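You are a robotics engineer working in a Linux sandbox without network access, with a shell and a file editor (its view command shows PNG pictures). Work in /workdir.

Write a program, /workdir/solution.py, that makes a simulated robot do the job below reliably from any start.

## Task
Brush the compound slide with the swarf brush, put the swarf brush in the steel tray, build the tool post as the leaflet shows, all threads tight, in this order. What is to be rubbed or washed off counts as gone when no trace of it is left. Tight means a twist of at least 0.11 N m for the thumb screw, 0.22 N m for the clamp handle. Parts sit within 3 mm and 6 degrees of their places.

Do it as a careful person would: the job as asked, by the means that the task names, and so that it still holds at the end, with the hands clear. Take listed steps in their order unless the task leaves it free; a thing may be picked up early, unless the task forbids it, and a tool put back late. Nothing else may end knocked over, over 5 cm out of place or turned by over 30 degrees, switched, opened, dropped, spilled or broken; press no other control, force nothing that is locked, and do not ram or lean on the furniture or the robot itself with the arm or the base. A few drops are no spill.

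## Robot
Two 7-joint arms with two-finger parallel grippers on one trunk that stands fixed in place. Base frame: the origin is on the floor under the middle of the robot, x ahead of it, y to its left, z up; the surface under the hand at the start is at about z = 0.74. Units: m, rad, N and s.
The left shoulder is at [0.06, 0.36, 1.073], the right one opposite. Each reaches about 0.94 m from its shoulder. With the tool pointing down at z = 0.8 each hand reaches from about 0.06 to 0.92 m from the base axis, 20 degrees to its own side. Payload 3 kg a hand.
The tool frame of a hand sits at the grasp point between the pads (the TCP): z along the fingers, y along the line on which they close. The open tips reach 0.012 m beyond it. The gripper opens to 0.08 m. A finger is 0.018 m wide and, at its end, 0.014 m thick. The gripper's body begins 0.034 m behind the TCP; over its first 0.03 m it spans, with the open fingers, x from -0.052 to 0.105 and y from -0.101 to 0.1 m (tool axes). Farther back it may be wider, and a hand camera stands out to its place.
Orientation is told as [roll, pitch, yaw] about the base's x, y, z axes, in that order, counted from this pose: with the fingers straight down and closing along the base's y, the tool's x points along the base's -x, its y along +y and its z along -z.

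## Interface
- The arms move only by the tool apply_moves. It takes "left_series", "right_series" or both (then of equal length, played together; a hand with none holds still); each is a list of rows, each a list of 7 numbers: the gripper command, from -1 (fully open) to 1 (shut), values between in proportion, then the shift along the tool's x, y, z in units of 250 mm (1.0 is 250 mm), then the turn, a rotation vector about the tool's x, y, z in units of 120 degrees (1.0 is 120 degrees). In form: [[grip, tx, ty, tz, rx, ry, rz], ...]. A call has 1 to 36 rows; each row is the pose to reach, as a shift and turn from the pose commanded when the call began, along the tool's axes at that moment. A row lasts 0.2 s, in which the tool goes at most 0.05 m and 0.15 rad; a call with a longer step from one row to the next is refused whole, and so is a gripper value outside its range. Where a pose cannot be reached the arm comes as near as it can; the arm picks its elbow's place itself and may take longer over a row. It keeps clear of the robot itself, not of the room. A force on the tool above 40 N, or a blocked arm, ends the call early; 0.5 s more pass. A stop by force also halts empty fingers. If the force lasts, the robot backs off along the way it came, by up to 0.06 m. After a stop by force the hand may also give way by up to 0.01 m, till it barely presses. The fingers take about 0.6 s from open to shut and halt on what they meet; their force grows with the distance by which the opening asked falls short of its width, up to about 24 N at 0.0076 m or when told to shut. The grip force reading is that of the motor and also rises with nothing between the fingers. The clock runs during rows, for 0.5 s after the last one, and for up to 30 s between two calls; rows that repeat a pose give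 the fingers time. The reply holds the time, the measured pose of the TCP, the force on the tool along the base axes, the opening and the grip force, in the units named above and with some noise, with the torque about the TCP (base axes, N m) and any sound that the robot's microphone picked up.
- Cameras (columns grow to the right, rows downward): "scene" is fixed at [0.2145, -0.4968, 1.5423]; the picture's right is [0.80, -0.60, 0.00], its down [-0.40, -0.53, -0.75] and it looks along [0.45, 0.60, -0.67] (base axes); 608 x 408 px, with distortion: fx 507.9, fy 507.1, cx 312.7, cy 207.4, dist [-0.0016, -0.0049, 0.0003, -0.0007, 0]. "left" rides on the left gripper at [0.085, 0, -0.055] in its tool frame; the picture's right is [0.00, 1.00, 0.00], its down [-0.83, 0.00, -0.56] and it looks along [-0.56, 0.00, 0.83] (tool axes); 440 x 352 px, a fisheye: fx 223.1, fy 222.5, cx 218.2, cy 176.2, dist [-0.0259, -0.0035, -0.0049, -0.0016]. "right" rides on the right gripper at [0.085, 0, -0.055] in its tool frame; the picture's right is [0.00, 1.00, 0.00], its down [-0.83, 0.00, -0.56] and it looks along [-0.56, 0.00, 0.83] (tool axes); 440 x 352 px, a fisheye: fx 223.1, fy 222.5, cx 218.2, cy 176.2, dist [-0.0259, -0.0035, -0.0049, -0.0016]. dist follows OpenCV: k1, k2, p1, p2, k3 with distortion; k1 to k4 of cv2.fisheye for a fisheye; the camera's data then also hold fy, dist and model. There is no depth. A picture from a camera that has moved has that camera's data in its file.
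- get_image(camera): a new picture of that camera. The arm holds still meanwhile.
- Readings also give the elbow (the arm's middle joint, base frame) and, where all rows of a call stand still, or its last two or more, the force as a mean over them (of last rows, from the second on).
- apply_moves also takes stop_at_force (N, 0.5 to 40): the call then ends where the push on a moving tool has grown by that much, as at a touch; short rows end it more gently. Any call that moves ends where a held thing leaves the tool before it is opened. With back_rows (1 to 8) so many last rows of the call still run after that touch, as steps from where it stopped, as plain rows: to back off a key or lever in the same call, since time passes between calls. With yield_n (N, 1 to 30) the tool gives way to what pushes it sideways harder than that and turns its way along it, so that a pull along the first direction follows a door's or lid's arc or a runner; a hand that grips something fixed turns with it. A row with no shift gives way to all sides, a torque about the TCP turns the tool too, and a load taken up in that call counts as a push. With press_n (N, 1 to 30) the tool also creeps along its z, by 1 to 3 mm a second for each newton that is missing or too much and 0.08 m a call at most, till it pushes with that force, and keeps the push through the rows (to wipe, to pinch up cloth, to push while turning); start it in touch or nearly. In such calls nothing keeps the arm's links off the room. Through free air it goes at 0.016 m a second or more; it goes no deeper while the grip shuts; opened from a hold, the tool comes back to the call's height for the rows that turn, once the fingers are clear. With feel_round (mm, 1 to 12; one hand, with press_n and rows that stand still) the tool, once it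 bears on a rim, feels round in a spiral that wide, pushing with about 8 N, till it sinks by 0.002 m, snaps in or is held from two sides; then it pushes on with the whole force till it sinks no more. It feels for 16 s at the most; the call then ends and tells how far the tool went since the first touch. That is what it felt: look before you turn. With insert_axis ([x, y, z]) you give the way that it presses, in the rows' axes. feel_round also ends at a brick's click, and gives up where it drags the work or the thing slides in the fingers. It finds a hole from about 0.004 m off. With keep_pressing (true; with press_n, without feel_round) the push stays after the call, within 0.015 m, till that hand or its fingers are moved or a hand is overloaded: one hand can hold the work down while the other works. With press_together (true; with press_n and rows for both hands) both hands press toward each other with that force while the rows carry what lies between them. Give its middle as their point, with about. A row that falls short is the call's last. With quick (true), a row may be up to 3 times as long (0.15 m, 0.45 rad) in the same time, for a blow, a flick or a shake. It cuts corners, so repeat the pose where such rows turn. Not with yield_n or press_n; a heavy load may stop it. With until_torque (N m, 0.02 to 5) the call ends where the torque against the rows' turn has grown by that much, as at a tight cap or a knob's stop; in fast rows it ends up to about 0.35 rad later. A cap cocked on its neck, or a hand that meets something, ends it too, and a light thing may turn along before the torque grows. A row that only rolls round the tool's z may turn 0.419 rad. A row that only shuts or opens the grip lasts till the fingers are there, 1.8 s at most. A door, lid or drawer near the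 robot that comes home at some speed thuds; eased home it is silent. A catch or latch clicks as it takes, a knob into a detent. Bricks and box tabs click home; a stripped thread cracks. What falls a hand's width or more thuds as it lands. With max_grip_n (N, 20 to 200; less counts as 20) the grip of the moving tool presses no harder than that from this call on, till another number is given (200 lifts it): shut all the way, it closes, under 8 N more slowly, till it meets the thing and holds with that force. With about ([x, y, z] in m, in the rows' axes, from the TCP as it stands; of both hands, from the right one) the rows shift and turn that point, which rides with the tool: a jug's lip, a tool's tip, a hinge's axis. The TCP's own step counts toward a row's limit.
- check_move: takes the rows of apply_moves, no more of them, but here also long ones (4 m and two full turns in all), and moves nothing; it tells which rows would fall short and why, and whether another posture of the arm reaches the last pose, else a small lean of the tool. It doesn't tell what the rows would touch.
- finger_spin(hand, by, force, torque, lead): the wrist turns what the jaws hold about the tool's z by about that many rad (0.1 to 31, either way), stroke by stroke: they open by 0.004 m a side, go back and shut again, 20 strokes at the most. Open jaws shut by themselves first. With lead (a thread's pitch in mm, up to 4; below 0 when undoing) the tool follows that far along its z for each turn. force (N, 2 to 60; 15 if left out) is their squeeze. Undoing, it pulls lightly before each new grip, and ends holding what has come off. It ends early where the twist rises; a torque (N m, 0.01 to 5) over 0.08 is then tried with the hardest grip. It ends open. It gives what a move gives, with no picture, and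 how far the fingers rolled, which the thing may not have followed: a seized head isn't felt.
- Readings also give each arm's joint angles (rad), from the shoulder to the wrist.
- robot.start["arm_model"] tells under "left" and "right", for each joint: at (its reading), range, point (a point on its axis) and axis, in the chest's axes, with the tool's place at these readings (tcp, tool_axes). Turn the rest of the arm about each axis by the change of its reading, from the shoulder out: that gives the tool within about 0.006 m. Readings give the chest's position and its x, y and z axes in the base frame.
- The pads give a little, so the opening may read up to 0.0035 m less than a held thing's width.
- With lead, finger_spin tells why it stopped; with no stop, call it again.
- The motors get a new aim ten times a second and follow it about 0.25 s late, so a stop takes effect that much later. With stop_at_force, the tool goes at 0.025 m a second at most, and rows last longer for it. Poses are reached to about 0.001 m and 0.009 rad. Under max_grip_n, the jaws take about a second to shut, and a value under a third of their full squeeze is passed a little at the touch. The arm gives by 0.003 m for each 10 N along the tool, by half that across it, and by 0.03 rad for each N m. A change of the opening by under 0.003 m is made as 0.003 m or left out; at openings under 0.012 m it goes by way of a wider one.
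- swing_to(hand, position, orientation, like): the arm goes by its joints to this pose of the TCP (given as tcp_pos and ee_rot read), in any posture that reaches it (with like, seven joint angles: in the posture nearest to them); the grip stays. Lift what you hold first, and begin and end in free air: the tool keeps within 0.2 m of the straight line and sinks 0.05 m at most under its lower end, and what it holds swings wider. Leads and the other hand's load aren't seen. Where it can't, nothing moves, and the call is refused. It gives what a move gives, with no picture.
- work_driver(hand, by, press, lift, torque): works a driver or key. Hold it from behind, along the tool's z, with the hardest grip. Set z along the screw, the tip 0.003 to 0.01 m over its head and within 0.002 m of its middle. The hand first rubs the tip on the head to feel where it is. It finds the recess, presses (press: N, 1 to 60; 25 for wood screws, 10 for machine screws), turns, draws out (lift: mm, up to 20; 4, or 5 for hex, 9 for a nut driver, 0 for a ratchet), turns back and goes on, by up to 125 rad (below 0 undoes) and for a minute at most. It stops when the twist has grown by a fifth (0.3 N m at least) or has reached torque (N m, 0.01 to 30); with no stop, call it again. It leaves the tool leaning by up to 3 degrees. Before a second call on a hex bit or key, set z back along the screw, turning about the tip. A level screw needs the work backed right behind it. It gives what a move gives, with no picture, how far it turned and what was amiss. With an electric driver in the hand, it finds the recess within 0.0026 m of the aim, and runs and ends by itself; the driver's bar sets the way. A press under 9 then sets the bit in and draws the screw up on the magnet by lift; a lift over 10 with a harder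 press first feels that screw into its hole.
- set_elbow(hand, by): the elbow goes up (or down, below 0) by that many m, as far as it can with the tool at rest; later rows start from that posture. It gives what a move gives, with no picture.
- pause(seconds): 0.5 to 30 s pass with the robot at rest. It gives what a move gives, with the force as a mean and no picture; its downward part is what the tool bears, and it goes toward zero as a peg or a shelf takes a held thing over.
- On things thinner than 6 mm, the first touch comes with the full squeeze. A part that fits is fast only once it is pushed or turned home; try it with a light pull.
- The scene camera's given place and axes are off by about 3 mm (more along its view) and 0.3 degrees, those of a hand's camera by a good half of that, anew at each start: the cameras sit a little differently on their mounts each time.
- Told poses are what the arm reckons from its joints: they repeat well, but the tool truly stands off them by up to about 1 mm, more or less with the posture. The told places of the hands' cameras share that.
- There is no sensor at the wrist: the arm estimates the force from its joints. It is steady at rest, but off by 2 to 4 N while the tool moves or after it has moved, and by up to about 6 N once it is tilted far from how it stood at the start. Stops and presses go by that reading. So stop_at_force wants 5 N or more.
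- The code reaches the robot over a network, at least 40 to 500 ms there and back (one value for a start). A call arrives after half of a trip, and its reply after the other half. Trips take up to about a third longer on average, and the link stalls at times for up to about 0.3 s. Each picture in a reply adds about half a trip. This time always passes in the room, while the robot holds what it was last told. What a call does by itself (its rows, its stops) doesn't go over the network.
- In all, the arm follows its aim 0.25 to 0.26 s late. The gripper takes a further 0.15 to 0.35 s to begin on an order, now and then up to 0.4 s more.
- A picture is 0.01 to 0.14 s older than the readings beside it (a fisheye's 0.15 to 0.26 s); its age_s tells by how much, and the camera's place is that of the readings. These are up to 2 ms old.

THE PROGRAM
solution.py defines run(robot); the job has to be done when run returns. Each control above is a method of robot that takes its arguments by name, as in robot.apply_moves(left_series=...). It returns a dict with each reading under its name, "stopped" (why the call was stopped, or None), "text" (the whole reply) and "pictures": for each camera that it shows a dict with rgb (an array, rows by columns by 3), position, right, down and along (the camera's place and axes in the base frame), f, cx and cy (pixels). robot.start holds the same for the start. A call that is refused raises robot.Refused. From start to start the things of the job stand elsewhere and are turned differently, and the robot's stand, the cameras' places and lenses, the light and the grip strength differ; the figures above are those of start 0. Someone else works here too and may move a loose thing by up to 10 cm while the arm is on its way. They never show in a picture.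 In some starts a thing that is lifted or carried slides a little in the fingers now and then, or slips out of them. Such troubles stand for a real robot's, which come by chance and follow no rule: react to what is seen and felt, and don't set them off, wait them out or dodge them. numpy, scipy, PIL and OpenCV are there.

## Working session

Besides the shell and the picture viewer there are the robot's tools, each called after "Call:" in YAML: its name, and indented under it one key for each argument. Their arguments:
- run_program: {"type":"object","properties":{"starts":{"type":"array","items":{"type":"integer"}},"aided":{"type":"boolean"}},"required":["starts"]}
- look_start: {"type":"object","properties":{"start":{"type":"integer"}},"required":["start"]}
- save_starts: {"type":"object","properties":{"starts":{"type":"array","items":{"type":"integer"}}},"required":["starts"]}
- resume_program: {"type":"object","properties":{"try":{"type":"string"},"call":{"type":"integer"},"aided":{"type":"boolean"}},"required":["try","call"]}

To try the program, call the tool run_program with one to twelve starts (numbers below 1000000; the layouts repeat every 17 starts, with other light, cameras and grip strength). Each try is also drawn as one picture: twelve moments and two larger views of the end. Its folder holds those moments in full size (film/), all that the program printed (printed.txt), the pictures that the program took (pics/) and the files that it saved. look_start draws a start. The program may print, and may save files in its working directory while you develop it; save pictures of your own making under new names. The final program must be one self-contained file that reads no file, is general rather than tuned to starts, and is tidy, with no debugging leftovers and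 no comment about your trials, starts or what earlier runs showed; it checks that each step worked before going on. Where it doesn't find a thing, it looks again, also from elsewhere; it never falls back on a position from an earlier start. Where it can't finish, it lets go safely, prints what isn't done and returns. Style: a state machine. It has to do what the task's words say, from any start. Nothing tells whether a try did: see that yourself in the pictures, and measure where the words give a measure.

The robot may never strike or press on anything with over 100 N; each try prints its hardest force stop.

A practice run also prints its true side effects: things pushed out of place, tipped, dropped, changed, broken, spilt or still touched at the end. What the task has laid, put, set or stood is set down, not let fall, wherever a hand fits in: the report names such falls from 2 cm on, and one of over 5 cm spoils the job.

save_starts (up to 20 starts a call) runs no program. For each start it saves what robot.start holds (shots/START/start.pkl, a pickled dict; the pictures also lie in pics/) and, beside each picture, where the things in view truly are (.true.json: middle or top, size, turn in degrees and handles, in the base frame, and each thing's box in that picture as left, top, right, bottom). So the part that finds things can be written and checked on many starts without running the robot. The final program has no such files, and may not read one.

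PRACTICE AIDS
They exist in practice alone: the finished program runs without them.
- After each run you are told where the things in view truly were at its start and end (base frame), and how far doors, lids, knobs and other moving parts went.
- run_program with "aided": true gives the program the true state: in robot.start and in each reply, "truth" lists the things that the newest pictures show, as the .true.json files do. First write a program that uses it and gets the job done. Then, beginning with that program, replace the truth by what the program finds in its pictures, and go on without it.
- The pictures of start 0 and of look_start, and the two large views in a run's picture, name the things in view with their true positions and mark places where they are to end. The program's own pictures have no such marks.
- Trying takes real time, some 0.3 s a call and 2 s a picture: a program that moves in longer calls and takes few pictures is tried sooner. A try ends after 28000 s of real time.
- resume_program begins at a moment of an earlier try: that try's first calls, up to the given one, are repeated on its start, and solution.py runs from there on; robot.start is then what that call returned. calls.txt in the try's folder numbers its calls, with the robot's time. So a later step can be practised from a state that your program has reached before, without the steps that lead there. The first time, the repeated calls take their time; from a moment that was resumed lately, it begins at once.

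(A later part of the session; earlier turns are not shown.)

Call:
run_program:
  starts: [67,68,69,70,71,72,73,91,75,76]

```text
start 67: the simulator could not run this start; take another

start 68: the simulator could not run this start; take another

start 69: the simulator could not run this start; take another

start 70: the program ran to its end; ended at 1349 s after 488 calls; force stops 1, the hardest at 40 N; side effects: none; picture: runs/058_start70/film.png
truly, at the start (base frame, m): swarf brush middle [0.66, 0.25, 0.768], turned -90.0 degrees; compound slide middle [0.77, 0.024, 0.803], turned -90.0 degrees; post tray top [0.745, 0.387, 0.759], turned -90.0 degrees; index pin middle [0.594, 0.004, 0.744], turned 93.0 degrees; centre sleeve middle [0.686, -0.04, 0.776], turned 49.0 degrees; tool turret middle [0.738, 0.215, 0.776], turned -154.0 degrees; blue turning tool middle [0.783, 0.297, 0.768], turned -90.0 degrees; red turning tool middle [0.782, -0.135, 0.768], turned 90.0 degrees; thrust washer middle [0.66, -0.193, 0.764], turned -90.0 degrees; spacing collar middle [0.611, -0.209, 0.762], turned 166.0 degrees; thumb screw middle [0.599, -0.158, 0.756], turned -152.0 degrees; thumb screw middle [0.711, -0.301, 0.756], turned -65.0 degrees; thumb screw middle [0.632, -0.249, 0.762], turned -136.0 degrees; thumb screw middle [0.721, -0.189, 0.762], turned 3.0 degrees; clamp handle middle [0.8, -0.21, 0.781], turned 0.0 degrees
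truly, at the end (base frame, m): swarf brush middle [0.773, 0.386, 0.766], turned 180.0 degrees; compound slide middle [0.77, 0.024, 0.803], turned -90.0 degrees; post tray top [0.745, 0.387, 0.759], turned -90.0 degrees; index pin middle [0.594, 0.004, 0.744], turned 93.0 degrees; centre sleeve middle [0.686, -0.04, 0.776], turned 49.0 degrees; tool turret middle [0.738, 0.215, 0.776], turned -154.0 degrees; blue turning tool middle [0.783, 0.297, 0.768], turned -90.0 degrees; red turning tool middle [0.782, -0.135, 0.768], turned 90.0 degrees; thrust washer middle [0.66, -0.193, 0.764], turned -90.0 degrees; spacing collar middle [0.611, -0.209, 0.762], turned 166.0 degrees; thumb screw middle [0.661, 0.085, 0.776], turned -169.0 degrees; thumb screw middle [0.66, 0.041, 0.776], turned -138.0 degrees; thumb screw middle [0.632, -0.249, 0.762], turned -137.0 degrees; thumb screw middle [0.721, -0.189, 0.762], turned 4.0 degrees; clamp handle middle [0.847, 0.026, 0.768], turned 145.0 degrees; green brush bristles middle [0.672, 0.387, 0.766], turned to 0.5 degrees (shut 0.0, open 50.0)
truly, parts that move: green brush bristles turns from 0 (shut) to 50 (open) degrees: 0.6 at the start, -17.9 to 0.6 on the way, 0.5 at the end
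fit: the index pin cannot be got at
fit: the right arm was held up: stopped in row 7 (right hand): the held thing left the tool; the commanded pose is now the measured one
fit: the left arm was held up: it fell short
fit: the index pin is not where it was seen
fit: the index pin is not between the fingers as meant
fit: the index pin is not between the fingers as meant
fit: the index pin is not between the fingers as meant
fit: the index pin had to be drawn into the open
Not done: fit the index pin; fit the centre sleeve; fit the tool turret; fit the red tool; fit the blue tool; align the blue tool; fit the thumb screw; screw in the thumb screw; align the red tool; tighten the thumb screw; align the tool turret; fit the thrust washer; fit the spacing collar; fit the clamp handle; screw down the clamp handle; pull tight the clamp handle; inspect the tool post

start 71: the simulator could not run this start; take another

start 72: the simulator could not run this start; take another

start 73: the simulator could not run this start; take another

start 91: the simulator could not run this start; take another

start 75: the simulator could not run this start; take another

start 76: the simulator could not run this start; take another
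```

```bash
cd /workdir; ls runs | tail -20; ls runs/058_start70 | head; cat runs/058_start70/printed.txt; free -m; df -h . /tmp | cat; uptime; ls runs/058_start70/pics | wc -l
```

```text
055_start57
055_start65
056_start23
056_start40
056_start57
056_start65
057_start19
057_start23
057_start24
057_start37
058_start67
058_start68
058_start69
058_start70
058_start71
058_start72
058_start73
058_start75
058_start76
058_start91
calls.txt
film
film.png
pics
printed.txt
solution.py
fit: the index pin cannot be got at
fit: the right arm was held up: stopped in row 7 (right hand): the held thing left the tool; the commanded pose is now the measured one
fit: the left arm was held up: it fell short
fit: the index pin is not where it was seen
fit: the index pin is not between the fingers as meant
fit: the index pin is not between the fingers as meant
fit: the index pin is not between the fingers as meant
fit: the index pin had to be drawn into the open
Not done: fit the index pin; fit the centre sleeve; fit the tool turret; fit the red tool; fit the blue tool; align the blue tool; fit the thumb screw; screw in the thumb screw; align the red tool; tighten the thumb screw; align the tool turret; fit the thrust washer; fit the spacing collar; fit the clamp handle; screw down the clamp handle; pull tight the clamp handle; inspect the tool post
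               total        used        free      shared  buff/cache   available
Mem:            3984         403        3030          13         796        3581
Swap:              0           0           0
Filesystem      Size  Used Avail Use% Mounted on
/dev/vda        252G   18G   64G  23% /
/dev/vda        252G   18G   64G  23% /
 20:19:05 up  1:06,  0 users,  load average: 0.31, 0.84, 1.48
290
```

View /workdir/runs/058_start70/film.png

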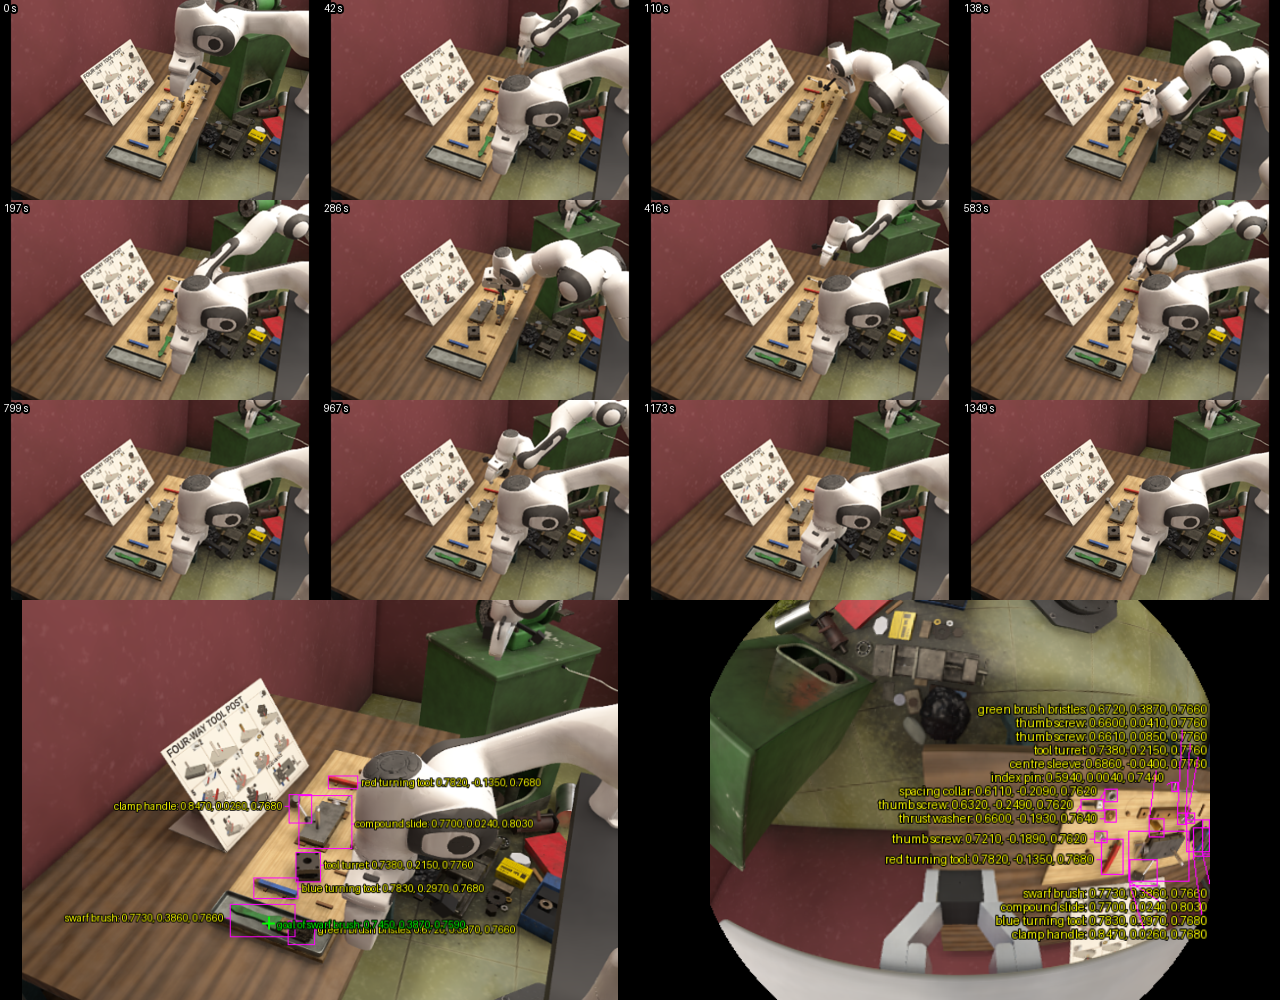

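```bash
cd /workdir && for s in 67 68 69 71 91; do echo "== $s"; ls -la runs/058_start$s | head; cat runs/058_start$s/printed.txt 2>/dev/null | head -5; wc -l runs/058_start$s/calls.txt 2>/dev/null; done; dmesg 2>/dev/null | tail -5; ls -la runs/058_start70
```

```text
== 67
total 192
drwxr-xr-x   4 agent agent   4096 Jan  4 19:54 .
drwxr-xr-x 147 agent agent   4096 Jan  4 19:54 ..
drwxr-xr-x   2 agent agent  36864 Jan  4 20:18 .link
drwxr-xr-x   2 agent agent  12288 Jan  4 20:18 pics
-rw-r--r--   1 agent agent    228 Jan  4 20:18 printed.txt
-rw-r--r--   1 agent agent 130257 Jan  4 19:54 solution.py
screw_in: the tool turret is no longer where it was
fit: the fingers do not get round the thing
fit: the fingers do not get round the thing
fit: the fingers do not get round the thing
fit: the fingers do not get round the thing
== 68
total 188
drwxr-xr-x   4 agent agent   4096 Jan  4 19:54 .
drwxr-xr-x 147 agent agent   4096 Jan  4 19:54 ..
drwxr-xr-x   2 agent agent  36864 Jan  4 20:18 .link
drwxr-xr-x   2 agent agent  12288 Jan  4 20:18 pics
-rw-r--r--   1 agent agent      0 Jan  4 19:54 printed.txt
-rw-r--r--   1 agent agent 130257 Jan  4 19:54 solution.py
== 69
total 192
drwxr-xr-x   4 agent agent   4096 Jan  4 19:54 .
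drwxr-xr-x 147 agent agent   4096 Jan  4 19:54 ..
drwxr-xr-x   2 agent agent  36864 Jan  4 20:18 .link
drwxr-xr-x   2 agent agent  12288 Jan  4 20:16 pics
-rw-r--r--   1 agent agent    138 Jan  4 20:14 printed.txt
-rw-r--r--   1 agent agent 130257 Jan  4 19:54 solution.py
fit: the right arm was held up: it fell short
fit: the right arm was held up: it fell short
fit: the right arm was held up: it fell short
== 71
total 196
drwxr-xr-x   4 agent agent   4096 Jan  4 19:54 .
drwxr-xr-x 147 agent agent   4096 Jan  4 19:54 ..
drwxr-xr-x   2 agent agent  36864 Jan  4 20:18 .link
drwxr-xr-x   2 agent agent  16384 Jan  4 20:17 pics
-rw-r--r--   1 agent agent    429 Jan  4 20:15 printed.txt
-rw-r--r--   1 agent agent 130257 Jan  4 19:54 solution.py
fit: the blue tool does not go into its slot
fit: the right arm was held up: stopped in row 9 (right hand): the held thing left the tool; the commanded pose is now the measured one
fit: the left arm was held up: stopped in row 9 (left hand): the held thing left the tool; the commanded pose is now the measured one
fit: the thumb screw is not between the fingers as meant
fit: the thumb screw is not between the fingers as meant
== 91
total 192
drwxr-xr-x   4 agent agent   4096 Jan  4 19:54 .
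drwxr-xr-x 147 agent agent   4096 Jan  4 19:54 ..
drwxr-xr-x   2 agent agent  36864 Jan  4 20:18 .link
drwxr-xr-x   2 agent agent  12288 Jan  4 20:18 pics
-rw-r--r--   1 agent agent    134 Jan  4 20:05 printed.txt
-rw-r--r--   1 agent agent 130257 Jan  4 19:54 solution.py
fit: the left arm was held up: stopped in row 7 (left hand): the held thing left the tool; the commanded pose is now the measured one
total 1808
drwxr-xr-x   4 agent agent    4096 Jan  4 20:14 .
drwxr-xr-x 147 agent agent    4096 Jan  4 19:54 ..
-rw-r--r--   1 agent agent   11377 Jan  1  1970 calls.txt
drwxr-xr-x   2 agent agent    4096 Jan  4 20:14 film
-rw-r--r--   1 agent agent 1677135 Jan  1  1970 film.png
drwxr-xr-x   2 agent agent   12288 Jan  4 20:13 pics
-rw-r--r--   1 agent agent     870 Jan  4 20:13 printed.txt
-rw-r--r--   1 agent agent  130257 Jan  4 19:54 solution.py
```

```bash
cd /workdir && cat src/k*
```

```text
# ---------------------------------------------------------------- taking, placing and turning

SURVEY_LANES = {'left': (260, 130, 0), 'right': (-390, -260, -130)}
PITCH, MOST_TWIST = 1.5, 0.6
# The angle by which a finger goes on once it has met the handle's lever.
PULL = 18
# Where else to try when a part lands on a rim: along the line of sight, which is less sure, and across it.
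PECKS = np.array(sorted(((1.15 * (x + y % 2 / 2), y) for x in range(-6, 7) for y in range(-3, 4)),
                        key=lambda at: np.hypot(at[0], 1.4 * at[1]))[1:61])
# What tilts in the fingers once it has landed on a rim, and is then best laid down flat.
FLIMSY = (WASHER,)
# How far from the board's middle a thing that slips from the fingers is still safe from the table's edge.
INLAND = np.array([95, 330])


def spiral(hand, middle, angle, pitch=0.0, pace=21):
    """Poses that turn the hand clockwise about the vertical through a point, sinking by the pitch for each turn."""
    angles = np.linspace(0, angle, int(abs(angle) // (pace if hand[2, 2] < -0.9999 else min(pace, 8))) + 2)[1:]
    return [shift(z=-pitch * part / 360) @ twirled(hand, middle, -part) for part in angles]


def clockwise(first, second):
    """The angle, from -90 on, by which the second direction lies clockwise of the first when seen from above."""
    return (np.degrees(np.arctan2(first[1], first[0]) - np.arctan2(second[1], second[0])) + 90) % 360 - 90


def lever_gap(grasps):
    """About the angle by which fingers at these poses on the handle's hub slip round it before one meets the lever."""
    return np.maximum((heading(grasps) + 90) % 180 - 28, 0)


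class Worker:
    """Works on the bench with one arm at a time, while the other one waits aside."""

    def __init__(self, robot):
        self.arms = [Arm(robot, 'left'), Arm(robot, 'right')]
        self.out, self.bench = list(self.arms), None

    def park(self, arm):
        if arm in self.out:
            terrain = self.bench.terrain(arm.load) if self.bench else Terrain(arm.pose[:3, 3], [])
            arm.travel(shift(470, 500 if arm.side == 'left' else -500, 1060) @ DOWN, terrain, 60)
            self.out.remove(arm)

    def use(self, arm):
        for other in self.arms:
            if other is not arm:
                self.park(other)
        self.out = [arm]

    def look(self, arm):
        view = arm.view()
        view.expect(self.bench.scene())
        return view

    def look_from(self, arm, pose):
        """A view from this pose, or from one higher up and nearer the shoulder where that is needed."""
        inward, terrain = unit((arm.chain.points[0] - pose[:3, 3]) * (1, 1, 0)), self.bench.terrain(arm.load)
        poses = np.array([arm.raised(shift(*inward * way) @ pose, terrain) for way in range(0, 200, 20)])
        arm.travel(poses[np.argmin(arm.chain.solve(poses)[1] + 0.25 * np.arange(len(poses)))], terrain, 60)
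        return self.look(arm)

    def look_around(self, aside):
        """Views of the whole bench from its near and from its far side, with their lanes shifted aside."""
        views = []
        for arm in sorted(self.arms, key=lambda arm: arm not in self.out):
            self.use(arm)
            arm.set_opening(WIDE_OPEN)
            lanes = SURVEY_LANES[arm.side]
            poses = [shift(-85, y + aside, 135) @ DOWN for y in lanes]
            poses += [shift(17, y + aside, 130) @ turn('y', -15) @ turn('z', 180) @ DOWN for y in lanes[::-1]]
            views += [self.look_from(arm, self.bench.board.pose @ pose) for pose in poses]
        return views

    def look_over(self, arm, hand):
        """Views of what is before the hand at this pose: from above on either side, and from close by."""
        side = np.sign(dot(hand[:3, 1], arm.pose[:3, 3] - hand[:3, 3]) + 1e-9)
        poses = [shift(z=80) @ hand @ shift(y=80 * way) for way in (side, -side)]
        return [self.look_from(arm, pose) for pose in poses + [shift(z=25) @ hand @ shift(z=-BACK_OFF)]]

    def locate(self, thing, views):
        if not confirm(self.bench, thing, views):
            raise Setback(f'the {thing.kind.name} is no longer where it was')

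    def locate_below(self, arm, thing, view):
        """Locate a thing in this view, or else from higher up."""
        above = shift(z=70) @ arm.pose
        for way in (0, 70, -70):
            if confirm(self.bench, thing, [view]):
                return
            view = self.look_from(arm, above @ shift(y=way))
        self.locate(thing, [view])

    def close_in(self, thing, route):
        """Look at the thing closely, following it if it lies otherwise than was thought; returns the pick."""
        views, sure = [], False
        while (pick := route.pick(thing)) and not sure and len(views) < 9:
            self.use(pick.arm)
            pick.arm.set_opening(max(pick.opening, 40))
            views += self.look_over(pick.arm, pick.hand)
            sure = confirm(self.bench, thing, views[-3:])
            if not sure and not find_nearby(self.bench, thing, views):
                break
        if pick and sure:
            return pick
        self.bench.things.remove(thing)
        self.bench.mirages.append(thing)
        raise Setback(f'the {thing.kind.name} ' + ('is not where it was seen' if pick else 'cannot be got at'))

    def take(self, thing, route):
        """Grip the thing and lift it clear; returns the arm that holds it."""
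        pick = self.close_in(thing, route)
        arm = pick.arm
        self.reach(arm, pick.hand, pick.opening)
        if pick.drag is not None:
            self.drag(arm, thing, pick.drag)
            raise Setback(f'the {thing.kind.name} had to be drawn into the open')
        arm.set_opening(0)
        trace('grip', thing.kind.name, arm.opening, 'for', pick.width, arm.force)
        missed = point_in(inv(arm.pose), pick.hand[:3, 3]) * (1, 0, 1)
        arm.square = arm.holds(pick.width)
        askew = arm.opening > 3 and abs(arm.opening - pick.width) < 8
        if not (arm.square or askew and arm.feel(shift(z=6) @ arm.pose, 2, 16)):
            raise Setback(f'the {thing.kind.name} is not between the fingers as meant')
        arm.load, arm.width = thing, pick.width if arm.square else arm.opening + 1
        arm.hold = arm.grasped = shift(*missed) @ pick.hold
        self.lift(arm, route.terrain)
        self.feel_load(arm)
        return arm

    def lift(self, arm, terrain):
        """Raise the load clear of everything; from near the table's edge it goes in over the board on its way up."""
        board, start = self.bench.board.pose, shift(z=12) @ arm.pose
        place = point_in(inv(board), arm.load.place)[:2]
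        inward, shares = board[:3, :2] @ (place.clip(-INLAND, INLAND) - place), np.arange(0, 1, 0.1)
        needed = arm.clear_heights(np.array([shift(*inward * share) @ start for share in shares]), terrain, 4) - start[2, 3]
        end = arm.raised(shift(*inward) @ start, terrain, max(needed.max(), 8))
        rise = ((needed - shares * (end - start)[2, 3]) / (1 - shares)).max()
        arm.move(shift(z=max(rise, 0)) @ start, end, stride=12, slack=20)

    def drag(self, arm, thing, way):
        """Press the shut fingertips lightly on a thing and draw it along."""
        arm.feel(shift(z=-12) @ arm.pose, 0.7)
        pressed = shift(z=-1.5) @ arm.pose
        arm.play([pressed] * 2 + between(pressed, shift(*way) @ pressed, 3), stop_at_force=3 * TOUCH)
        trace('dragged', arm.stopped, (arm.pose - pressed)[:3, 3], arm.force)
        thing.pose = shift(*way) @ thing.pose
        self.let_go(arm, 0)

    def reach(self, arm, hand, opening):
        """Bring the opened fingers in along their length."""
        self.use(arm)
        before, terrain = hand @ shift(z=-BACK_OFF), self.bench.terrain()
        arm.set_opening(opening)
        arm.travel(arm.raised(before, terrain), terrain, 20)
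        arm.move(before, stride=20)
        arm.feel(hand, 3, TOUCH + 2)
        trace('reached', arm.stopped or '', point_in(inv(arm.pose), hand[:3, 3]))
        if arm.short_of(hand) > 2.5:
            raise Setback('the fingers do not get round the thing')

    @staticmethod
    def feel_load(arm):
        if abs(arm.opening + 1 - arm.width) > 4:
            raise Setback(f'the {arm.load.kind.name} has slipped in the fingers')

    def check_load(self, arm):
        """Make sure that the load is still held, and see how; returns the view."""
        self.feel_load(arm)
        view = self.look(arm)
        check_hold(self.bench, arm, view)
        return view

    def carry(self, arm, route):
        """Bring the load over the place where it is best put, and make sure of both; returns the drop."""
        def hand():
            return shift(*drop.place.anchor.pose[:3, :3] @ drop.place.aside) @ drop.pose @ inv(arm.hold)

        drop = route.drop(arm)
        for _ in range(4):
            planned = hand()
            arm.travel(arm.raised(planned, route.terrain), route.terrain, 20)
            view = self.check_load(arm)
            if drop.place.anchor is not self.bench.board:
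                self.locate_below(arm, drop.place.anchor, view)
            change = step_between(planned, hand())
            if norm(change[:3]) < 3 and norm(change[3:]) < 0.08:
                return drop
            drop = route.drop(arm)
        raise Setback(f'the {arm.load.kind.name} does not keep still in the fingers')

    def bring(self, thing, goal, doubt):
        """Take a thing to its goal, by way of stops if need be; returns the arm, which still holds it, and the drop."""
        for _ in range(4):
            terrain = self.bench.terrain(thing)
            route = Route(thing.kind, goal, self.bench.stops(thing, terrain), terrain, self.arms, doubt)
            arm = next((arm for arm in self.arms if arm.load is thing), None) or self.take(thing, route)
            drop = self.deliver(arm, route)
            if drop.place is goal:
                return arm, drop
            self.leave(arm, drop)
        raise Setback(f'no hold is found to bring the {thing.kind.name} to its place')

    def deliver(self, arm, route):
        """Carry the load on and, unless it is to work there, let it down; if it misses at first, look once more."""
        drop = self.carry(arm, route)
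        if not drop.place.reaches and not self.lower(arm, drop, insist=False):
            drop = self.carry(arm, route)
            self.lower(arm, drop, insist=True)
        return drop

    def lower(self, arm, drop, insist):
        """Let the load down until it bears at its place, feeling for the way in where it catches above that.

        Unless told to insist, it gives up, and tells so, if the load lands on the first rim.
        """
        place, goal = drop.place, drop.pose @ inv(arm.hold)
        start, free = shift(*place.anchor.pose[:3, :3] @ place.aside) @ goal, max(place.catches, default=8) + 7
        arm.move(*(shift(z=height) @ start for height in (max(arm.pose[2, 3] - goal[2, 3], free), free + 12, free)))
        if any(place.aside):
            self.slide_in(arm, shift(z=2.5) @ start, shift(z=2.5) @ goal)
        across = unit(goal[:3, 1] * (1, 1, 0))
        pecks = PECKS[:12] if arm.load.kind in FLIMSY else PECKS
        shifts = iter([shift(*aside) for aside in pecks @ [np.cross(across, UP), across]])
        twirls = iter([twirled(np.eye(4), drop.pose[:3, 3], way * angle) for angle in (2, 4, 6, 8) for way in (1, -1)])
        aim, jams, home = goal, 0, drop.lift + (3.5 if place.catches else 15)
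        while (height := self.sink(arm, aim, place.catches)) > home or drop.run and not self.thread_on(arm, drop.run):
            rims = [catch for catch in place.catches if -6 < height - catch < (np.inf if catch == place.catches[0] else 3)]
            if rims and rims[0] == place.catches[0] and not insist:
                return False
            if rims:
                changes = twirls if place.keyed and rims[0] == place.catches[-1] else shifts
                aim = self.peck(arm, (change @ goal for change in changes), height)
            elif place.catches and (jams := jams + 1) < 5:
                arm.feel(shift(z=max(height - 8, -2)) @ aim, 0.7, 2 * TOUCH)
                trace('pushed', (arm.pose - aim)[:3, 3], arm.force)
            else:
                raise Setback(f'the {arm.load.kind.name} does not go down to its place')
        if place.catches and not drop.run:
            self.check_load(arm)
            off, tilt = norm(arm.load.place - drop.pose[:3, 3]), angle_between(arm.load.pose[:3, 2], drop.pose[:3, 2])
            if off > drop.lift + 7 or tilt > 20:
                raise Setback(f'the {arm.load.kind.name} has given way in the fingers')
        return True

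    @staticmethod
    def slide_in(arm, start, end):
        arm.feel(start, 4)
        arm.feel(end, 1.5)
        trace('slid in', arm.stopped, (arm.pose - end)[:3, 3], arm.force)
        if arm.short_of(end) > 2.5:
            raise Setback(f'the {arm.load.kind.name} does not go into its slot')

    @staticmethod
    def sink(arm, aim, catches):
        """Go down, slowest past the catches, until the load bears or is past the aim; returns the height over that."""
        heights = [arm.pose[2, 3] - aim[2, 3]]
        while heights[-1] > -4:
            heights.append(heights[-1] - (0.7 if any(-3 < heights[-1] - catch < 5 for catch in (*catches, 0)) else 2.2))
        arm.play([shift(z=height) @ aim for height in heights + heights[-1:]], stop_at_force=TOUCH)
        trace('sank', (arm.stopped or 'free')[:18], (arm.pose - aim)[:3, 3], arm.force, arm.opening)
        return arm.pose[2, 3] - aim[2, 3]

    @staticmethod
    def peck(arm, aims, height):
        """Try the aims gently in turn, from a rim at this height; returns the first at which the load goes in."""
        for aim in aims:
            lifted = shift(z=aim[2, 3] + height + 2 - arm.pose[2, 3]) @ arm.pose
            poses = [lifted] * 2 + [shift(z=height + above) @ aim for above in (2, 2, 0.5, -1, -2.2, -2.2)]
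            arm.play(poses, stop_at_force=3 * TOUCH)
            trace('peck', (arm.pose - aim)[:3, 3] - height * UP, arm.force, arm.stopped)
            if arm.pose[2, 3] - aim[2, 3] < height - 1.6:
                return aim
        raise Setback(f'the {arm.load.kind.name} does not find its way in')

    def thread_on(self, arm, run):
        """Turn the load by the run, and tell whether it then withstands a light pull; if not, turn it back."""
        start, middle = arm.pose, arm.load.place
        self.stroke(arm, middle, run)
        lifted = shift(z=5) @ arm.pose
        arm.feel(lifted, 0.7)
        caught = arm.short_of(lifted) > 3.3
        trace('pulled', caught, arm.short_of(lifted), arm.force)
        if not caught:
            arm.move(lifted, shift(z=5) @ start)
        return caught

    @staticmethod
    def let_go(arm, opening):
        arm.set_opening(opening)
        arm.load = None
        arm.move(arm.pose @ shift(z=-BACK_OFF), stride=10, slack=10)

    def leave(self, arm, drop):
        thing = arm.load
        self.let_go(arm, drop.opening)
        thing.pose = drop.pose

    def lose_load(self, arm):
        """Reckon that what the hand held has fallen straight down, which is where to look for it first."""
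        thing, arm.load = arm.load, None
        if thing:
            thing.pose = min(thing.pose, self.bench.terrain(thing).settled(thing.kind, thing.pose[None])[0],
                             key=lambda pose: pose[2, 3])

    def put_away(self, arm, doubt):
        """Set the load down at a stop, or, if it is not held as it should be, by touch on a bare spot."""
        thing, terrain = arm.load, self.bench.terrain(arm.load)
        arm.move(arm.raised(arm.pose, terrain, 10), stride=10, slack=30)
        stops = (self.bench.clearings(thing.kind, terrain) if thing.kind in FLIMSY else []) + self.bench.stops(thing, terrain)
        try:
            if not stops:
                raise Setback(f'no place is found to put the {thing.kind.name}')
            self.feel_load(arm)
            self.leave(arm, self.deliver(arm, Route(thing.kind, stops[0], stops[1:], terrain, self.arms, doubt)))
        except Setback:
            spots = apply(self.bench.board.pose, self.bench.bare_spots(terrain))
            spot = min(spots, key=lambda spot: norm(spot - arm.chain.points[0]))
            hand = shift(*spot) @ turn('z', heading(arm.pose @ DOWN)) @ DOWN
            arm.travel(arm.raised(hand, terrain, 60), terrain, 20)
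            arm.feel(hand, 2.5)
            self.let_go(arm, arm.opening + 12)

    def look_at_swarf(self, arm, vantage, terrain):
        slide = self.bench.the(SLIDE)
        arm.travel(arm.raised(slide.pose @ vantage, terrain), terrain, 60)
        view = self.check_load(arm)
        self.locate(slide, [view])
        view.expect(self.bench.scene())
        return swarf_grain(slide, view)

    @staticmethod
    def sweep(arm, drop, deeper):
        """One bout of strokes to and fro over the swarf."""
        slide, terrain = drop.place.anchor, drop.route.terrain
        middle = shift(z=drop.lift - deeper) @ drop.local @ inv(arm.hold)
        arm.travel(arm.raised(slide.pose @ middle, terrain), terrain, 20)
        arm.move(slide.pose @ middle, stride=10, slack=10)
        arm.move(*[slide.pose @ shift(*corner) @ middle for corner in [*STROKES, (0, 0)]], stride=16, slack=10)
        arm.move(shift(z=40) @ arm.pose, stride=16, slack=20)

    def best_grip(self, part, doubt, threaded=False, by_lever=False):
        """The cost and the pick of the best grip on a part that is fitted, and how far the part can be turned then."""
        grasps = grasps_of(part.kind)
        upright = np.flatnonzero((grasps.poses[:, 2, 2] < -0.78) & (grasps.widths == grasps.widths[0]))
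        firm = upright[np.argsort(grasps.costs[upright])[:700]]
        grasps = Grasps(grasps.poses[firm], grasps.widths[firm], grasps.costs[firm])
        place = Place(part, SPINS if threaded else symmetries(part.kind), threaded=threaded)
        table = Table(place, grasps, self.bench.terrain(part), self.arms)
        costs = table.costs[..., :len(symmetries(part.kind))] + (grasps.costs + doubt(*table.costs.shape[:2]))[..., None]
        costs += [[[2 * (arm not in self.out)]] for arm in self.arms]
        if by_lever:
            gaps = lever_gap(grasps.poses)[:, None]
            costs += np.where(15 * table.runs[..., :1] > gaps + PULL + 10, np.abs(gaps - 27) / 20, 30)
        cost, index = cheapest(costs)
        opening = np.roll(table.openings[index[1]], -index[2])[:table.runs[index] + 1].min()
        trace('plan stroke', self.arms[index[0]].side, cost, 'tilt', angle_between(table.hands[index[1:]][:3, 2], -UP), 'run', 15 * table.runs[index], 'opening', opening, grasps.poses[index[1]][:3, 3], heading(grasps.poses[index[1]]))
        pick = Pick(self.arms[index[0]], table.hands[index[1:]], opening, inv(grasps.poses[index[1]]), grasps.widths[0])
        return cost, pick, 15 * table.runs[index]

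    def reach_fitted(self, part, doubt, threaded=False, by_lever=False):
        """Bring the fingers round a part that is fitted; returns the pick, and how far the part can be turned then."""
        cost, pick, run = self.best_grip(part, doubt, threaded, by_lever)
        if np.isinf(cost):
            raise Setback(f'no way is found to grip the {part.kind.name}')
        self.reach(pick.arm, pick.hand, pick.opening)
        return pick, run

    def reach_screw(self, screw, doubt):
        """Bring the fingers round a screw to turn it, after a look at the turret, which swivels when screws are turned."""
        pick = self.best_grip(screw, doubt, threaded=True)[1]
        self.use(pick.arm)
        self.locate_below(pick.arm, self.bench.the(TURRET), self.look_from(pick.arm, pick.hand @ shift(z=-BACK_OFF)))
        return self.reach_fitted(screw, doubt, threaded=True)

    @staticmethod
    def grip_anew(pick, part, angle=0.0, snatch=0.0):
        """Take the opened fingers round a part to this angle from the pick, and shut them.

        With a snatch they shut while the hand is already turning on by that much, which bites harder than a steady grip.
        """
        arm, start = pick.arm, twirled(pick.hand, part.place, -angle)
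        here = arm.aim @ arm.offset
        turned = clockwise(pick.hand[:3, 1], here[:3, 1]) - angle
        back = [here, here, *spiral(start, part.place, turned)[::-1], start]
        onward = spiral(start, part.place, snatch, pace=max(snatch / 6.5, 1))
        arm.follow(back + onward, 4, [pick.opening] * len(back) + [0])
        trace('grip', part.kind.name, arm.opening, arm.force)
        if not arm.holds(pick.width):
            raise Setback(f'the {part.kind.name} is not between the fingers as meant')

    @staticmethod
    def stroke(arm, middle, run, twist=MOST_TWIST, pace=21):
        """Turn the hand about a point by the run, or until it is resisted with the twist; returns the angle."""
        start = arm.pose
        arm.play(spiral(start, middle, run, PITCH, pace), until_torque=twist)
        trace('stroke', twist, run, clockwise(start[:3, 1], arm.pose[:3, 1]), 'force', arm.force, 'STOP' if arm.stopped else '')
        return clockwise(start[:3, 1], arm.pose[:3, 1])

    def nudge(self, part, pose, doubt):
        """Grip a fitted part and slide it the little way to this pose, or else just swivel it by one of its screws."""
        handholds = [thing for thing in self.bench.group(part) if thing is part or thing.kind is SCREW]
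        held = min(handholds, key=lambda thing: self.best_grip(thing, doubt)[0] + 3 * (thing is not part))
        if held is not part:
            pose = shift(*part.place - pose[:3, 3]) @ pose
        pick, _ = self.reach_fitted(held, doubt)
        self.grip_anew(pick, held)
        pick.arm.feel(pose @ inv(part.pose) @ pick.hand, 1, 2 * TOUCH)
        self.bench.move(part, pose)
        self.let_go(pick.arm, pick.opening)

    def look_at_post(self):
        """Views of the tool post from the near side, by the arm that is at work."""
        arm, middle = self.out[0], self.bench.the(TURRET).place
        arm.set_opening(WIDE_OPEN)
        return [self.look_from(arm, shift(*middle + (-30, way, 110)) @ turn('z', -way / 2) @ DOWN) for way in (70, 0, -70)]
```

```bash
cd /workdir && for s in 67 68 69 71 72 73 75 76 91; do echo "== $s  pics $(ls runs/058_start$s/pics/*.png | wc -l) last $(ls runs/058_start$s/pics/ | tail -1) $(stat -c %y runs/058_start$s/pics | cut -c12-19)"; cat runs/058_start$s/printed.txt | cut -c1-150; done; ls -la runs/058_start67/.link | tail -8; ls runs/058_start67/.link | wc -l; cat tools/hooks.py; cat tools/build.py
```

```text
== 67  pics 167 last 752_left.png 20:18:10
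screw_in: the tool turret is no longer where it was
fit: the fingers do not get round the thing
fit: the fingers do not get round the thing
fit: the fingers do not get round the thing
fit: the fingers do not get round the thing
== 68  pics 115 last 606_left.png 20:18:21
== 69  pics 141 last 672_left.png 20:16:36
fit: the right arm was held up: it fell short
fit: the right arm was held up: it fell short
fit: the right arm was held up: it fell short
== 71  pics 173 last 740_left.png 20:17:32
fit: the blue tool does not go into its slot
fit: the right arm was held up: stopped in row 9 (right hand): the held thing left the tool; the commanded pose is now the measured one
fit: the left arm was held up: stopped in row 9 (left hand): the held thing left the tool; the commanded pose is now the measured one
fit: the thumb screw is not between the fingers as meant
fit: the thumb screw is not between the fingers as meant
== 72  pics 115 last 591_left.png 20:17:43
== 73  pics 125 last 629_right.png 20:15:47
fit: the right arm was held up: stopped in row 4 (right hand): the held thing left the tool; the commanded pose is now the measured one
== 75  pics 117 last 626_left.png 20:18:13
== 76  pics 121 last 581_left.png 20:15:42
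fit: the thumb screw does not sit in its place
== 91  pics 120 last 640_left.png 20:18:20
fit: the left arm was held up: stopped in row 7 (left hand): the held thing left the tool; the commanded pose is now the measured one
-rw-r--r-- 1 agent agent  4286 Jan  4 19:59 call94
-rw-r--r-- 1 agent agent  1233 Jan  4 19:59 call95
-rw-r--r-- 1 agent agent  1263 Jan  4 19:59 call96
-rw-r--r-- 1 agent agent  1251 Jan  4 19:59 call97
-rw-r--r-- 1 agent agent  2421 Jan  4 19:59 call98
-rw-r--r-- 1 agent agent    64 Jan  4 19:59 call99
-rw-r--r-- 1 agent agent     5 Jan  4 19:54 pid
-rw-r--r-- 1 agent agent     0 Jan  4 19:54 up
1408


# ================= development hooks (not part of the final program)
import pickle, time, os, sys, traceback
np.set_printoptions(precision=2, suppress=True, linewidth=200)
_log = open('log.txt', 'w'); _D = dict(n=0, t=0.0, truth=[], seen=0, t0=time.time())
def trace(*a):
    if isinstance(a[0], str) and a[0] == 'SETBACK' and not isinstance(a[1], Setback): a += ('BUG', traceback.format_exc())
    print(f"[{_D['n']} {_D['t']:.0f}s]", *[np.round(x, 2) if isinstance(x, (np.ndarray, float)) else x for x in a], file=_log, flush=True)
def offered(*a): pass
_SW = []
def swarfed(light, band):
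    _SW.append(np.vstack([np.exp(light) * 1.5, 128 + band * 900]).clip(0, 255).astype(np.uint8)); cv2.imwrite('sw.png', np.hstack(_SW))
def notes(text): return ' | '.join(l for l in text.split('\n') if not l.startswith(('left_', 'right_', 'chest', 'time')) and 'joints allow' not in l)[:300]
_NAMES = {'steel tray': 'tray', 'blue turning tool': 'blue tool', 'red turning tool': 'red tool'}
_MID = {'thumb screw': (0, 0, -15), 'compound slide': (-60, 0, 22.3), 'tray': (0, 0, 9), 'swarf brush': (-30, 0, 0), 'blue tool': (3, 0, 0), 'red tool': (3, 0, 0), 'clamp handle': (33, 0, 9)}
def _true(t):
    c = point_in(t.pose, _MID.get(t.kind.name, (0, 0, 0))); best = None
    for x in _D['truth']:
        if _NAMES.get(x['name'], x['name']) == t.kind.name and 'centre' in x:
            e = c - np.array(x['centre']) * 1000
            if best is None or norm(e) < norm(best[0]): best = (e, x)
    return '' if best is None else f"err {best[0].round(1)} tilt {angle_between(t.pose[:3, 2], UP):.0f}/{best[1].get('tilt')} yaw {heading(t.pose):.0f}/{best[1].get('yaw')} z {best[1]['centre'][2]} {best[1].get('now', '')}"
def truth_of(arm, t): return ''
def seen(tag, views, things, scene):
    ims = []
    for v in views[:4]:
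        c = v.project(things[0].place); half = int(np.clip(things[0].kind.radius * 1.3 * 223 / norm(v.eye - things[0].place), 40, 130)); s = 160 / half
        M = np.array([[s, 0, -(c[0] - half) * s], [0, s, -(c[1] - half) * s]])
        im = cv2.warpAffine(v.rgb.astype(np.uint8), M, (320, 320), flags=cv2.INTER_CUBIC)
        for t in things:
            for u in v.project(find_edges(v, t, scene + things, 2).points) @ M[:, :2].T + M[:, 2]: cv2.circle(im, (int(u[0] * 8), int(u[1] * 8)), 6, (0, 255, 255), -1, cv2.LINE_AA, 3)
        ims.append(im)
    cv2.imwrite(f"v{_D['n']:04d}_{tag}_{things[0].kind.name.split()[-1]}_{_D['seen']}.png", np.hstack(ims)[:, :, ::-1]); _D['seen'] += 1
    if _D['truth']: trace('     truth', things[0].kind.name, _true(things[0]))
_view = Arm.view; _meta = open('views.pkl', 'wb')
def _logged_view(arm, picture=None):
    v = _view(arm, picture)
    pickle.dump(dict(n=_D['n'], side=arm.side, told=v.told, rgb=cv2.imencode('.png', v.rgb.round().astype(np.uint8))[1], hand=arm.pose, opening=arm.opening, hold=arm.hold, load=arm.load and arm.load.kind.name, lens=arm.lens.pose, truth=_D['truth']), _meta); _meta.flush()
    return v
Arm.view = _logged_view
class _Spy:
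    def __init__(s, robot): s.robot, s.start, s.Refused = robot, robot.start, robot.Refused
    def __getattr__(s, name):
        def call(**k):
            r = getattr(s.robot, name)(**k); _D['n'] += 1; _D['t'] = r.get('time', _D['t']) or _D['t']
            if name == 'get_image' and r.get('truth'): _D['truth'] = r['truth']['things'] if isinstance(r['truth'], dict) else r['truth']
            if name != 'get_image' and (any(w in r['text'] for w in ('out of reach', 'other arm', 'sound', 'heard', 'microphone')) or r['stopped'] and 'stop_at_force' not in k and 'feel_round' not in k): trace('   !!', r['stopped'], notes(r['text']))
            return r
        return call
_SHARED = {f'k{k.name}': k for k in globals().copy().values() if isinstance(k, Kind)} | {f's{i}': s for i, s in enumerate(SEATS)}
class _P(pickle.Pickler):
    def persistent_id(s, o):
        if isinstance(o, _Spy): return 'robot'
        return next((n for n, x in _SHARED.items() if x is o), None) if isinstance(o, (Kind, Seat)) else None
    def reducer_override(s, o):
        if isinstance(o, type) and o.__name__ in globals() and globals()[o.__name__] is o and o.__module__ == __name__: return eval, (f'__import__("builtins")._G["{o.__name__}"]',)
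        return NotImplemented
import builtins; builtins._G = globals()
def enter(job, state):
    trace('====', state.name, (job.step.seat.kind.name if job.step and job.step.seat else ''), f"real {time.time() - _D['t0']:.0f}s")
    with open(f"state{_D['n']:04d}.pkl", 'wb') as f: _P(f).dump((job.__dict__, state.name))
def run(robot):
    spy = _Spy(robot)
    try:
        if RESUME:
            u = pickle.Unpickler(open(RESUME, 'rb')); u.persistent_load = lambda n: spy if n == 'robot' else _SHARED[n]
            job = Job.__new__(Job); d, name = u.load(); job.__dict__.update(d); _D['n'] = int(RESUME[-8:-4]); vars(job.bench).setdefault('mirages', [])
            Job.orient = lambda self: State[name]; globals().get('experiment', Job.run)(job)
        else: Job(spy).run()
    except Exception:
        trace(traceback.format_exc()); raise
    trace('END', f"real {time.time() - _D['t0']:.0f}s")
"""build.py [final | <run folder> <call>]"""
import sys,glob,re
src=''.join(open(f).read() for f in sorted(glob.glob('/workdir/src/[a-y]_*.py')))
if sys.argv[1:2]==['final']:
    src=re.sub(r'(?m)^ *(trace|seen|offered|enter|swarfed)\(.*\n','',src)
else:
    res=f"'/workdir/runs/{sys.argv[1]}/state{int(sys.argv[2]):04d}.pkl'" if len(sys.argv)>2 and sys.argv[1]!='-' else 'None'
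    src+=open('/workdir/tools/hooks.py').read()+f'RESUME={res}\n'+(open(sys.argv[3]).read() if len(sys.argv)>3 else '')
compile(src,'solution.py','exec'); open('/workdir/solution.py','w').write(src); print(len(src.split('\n')),'lines')
```

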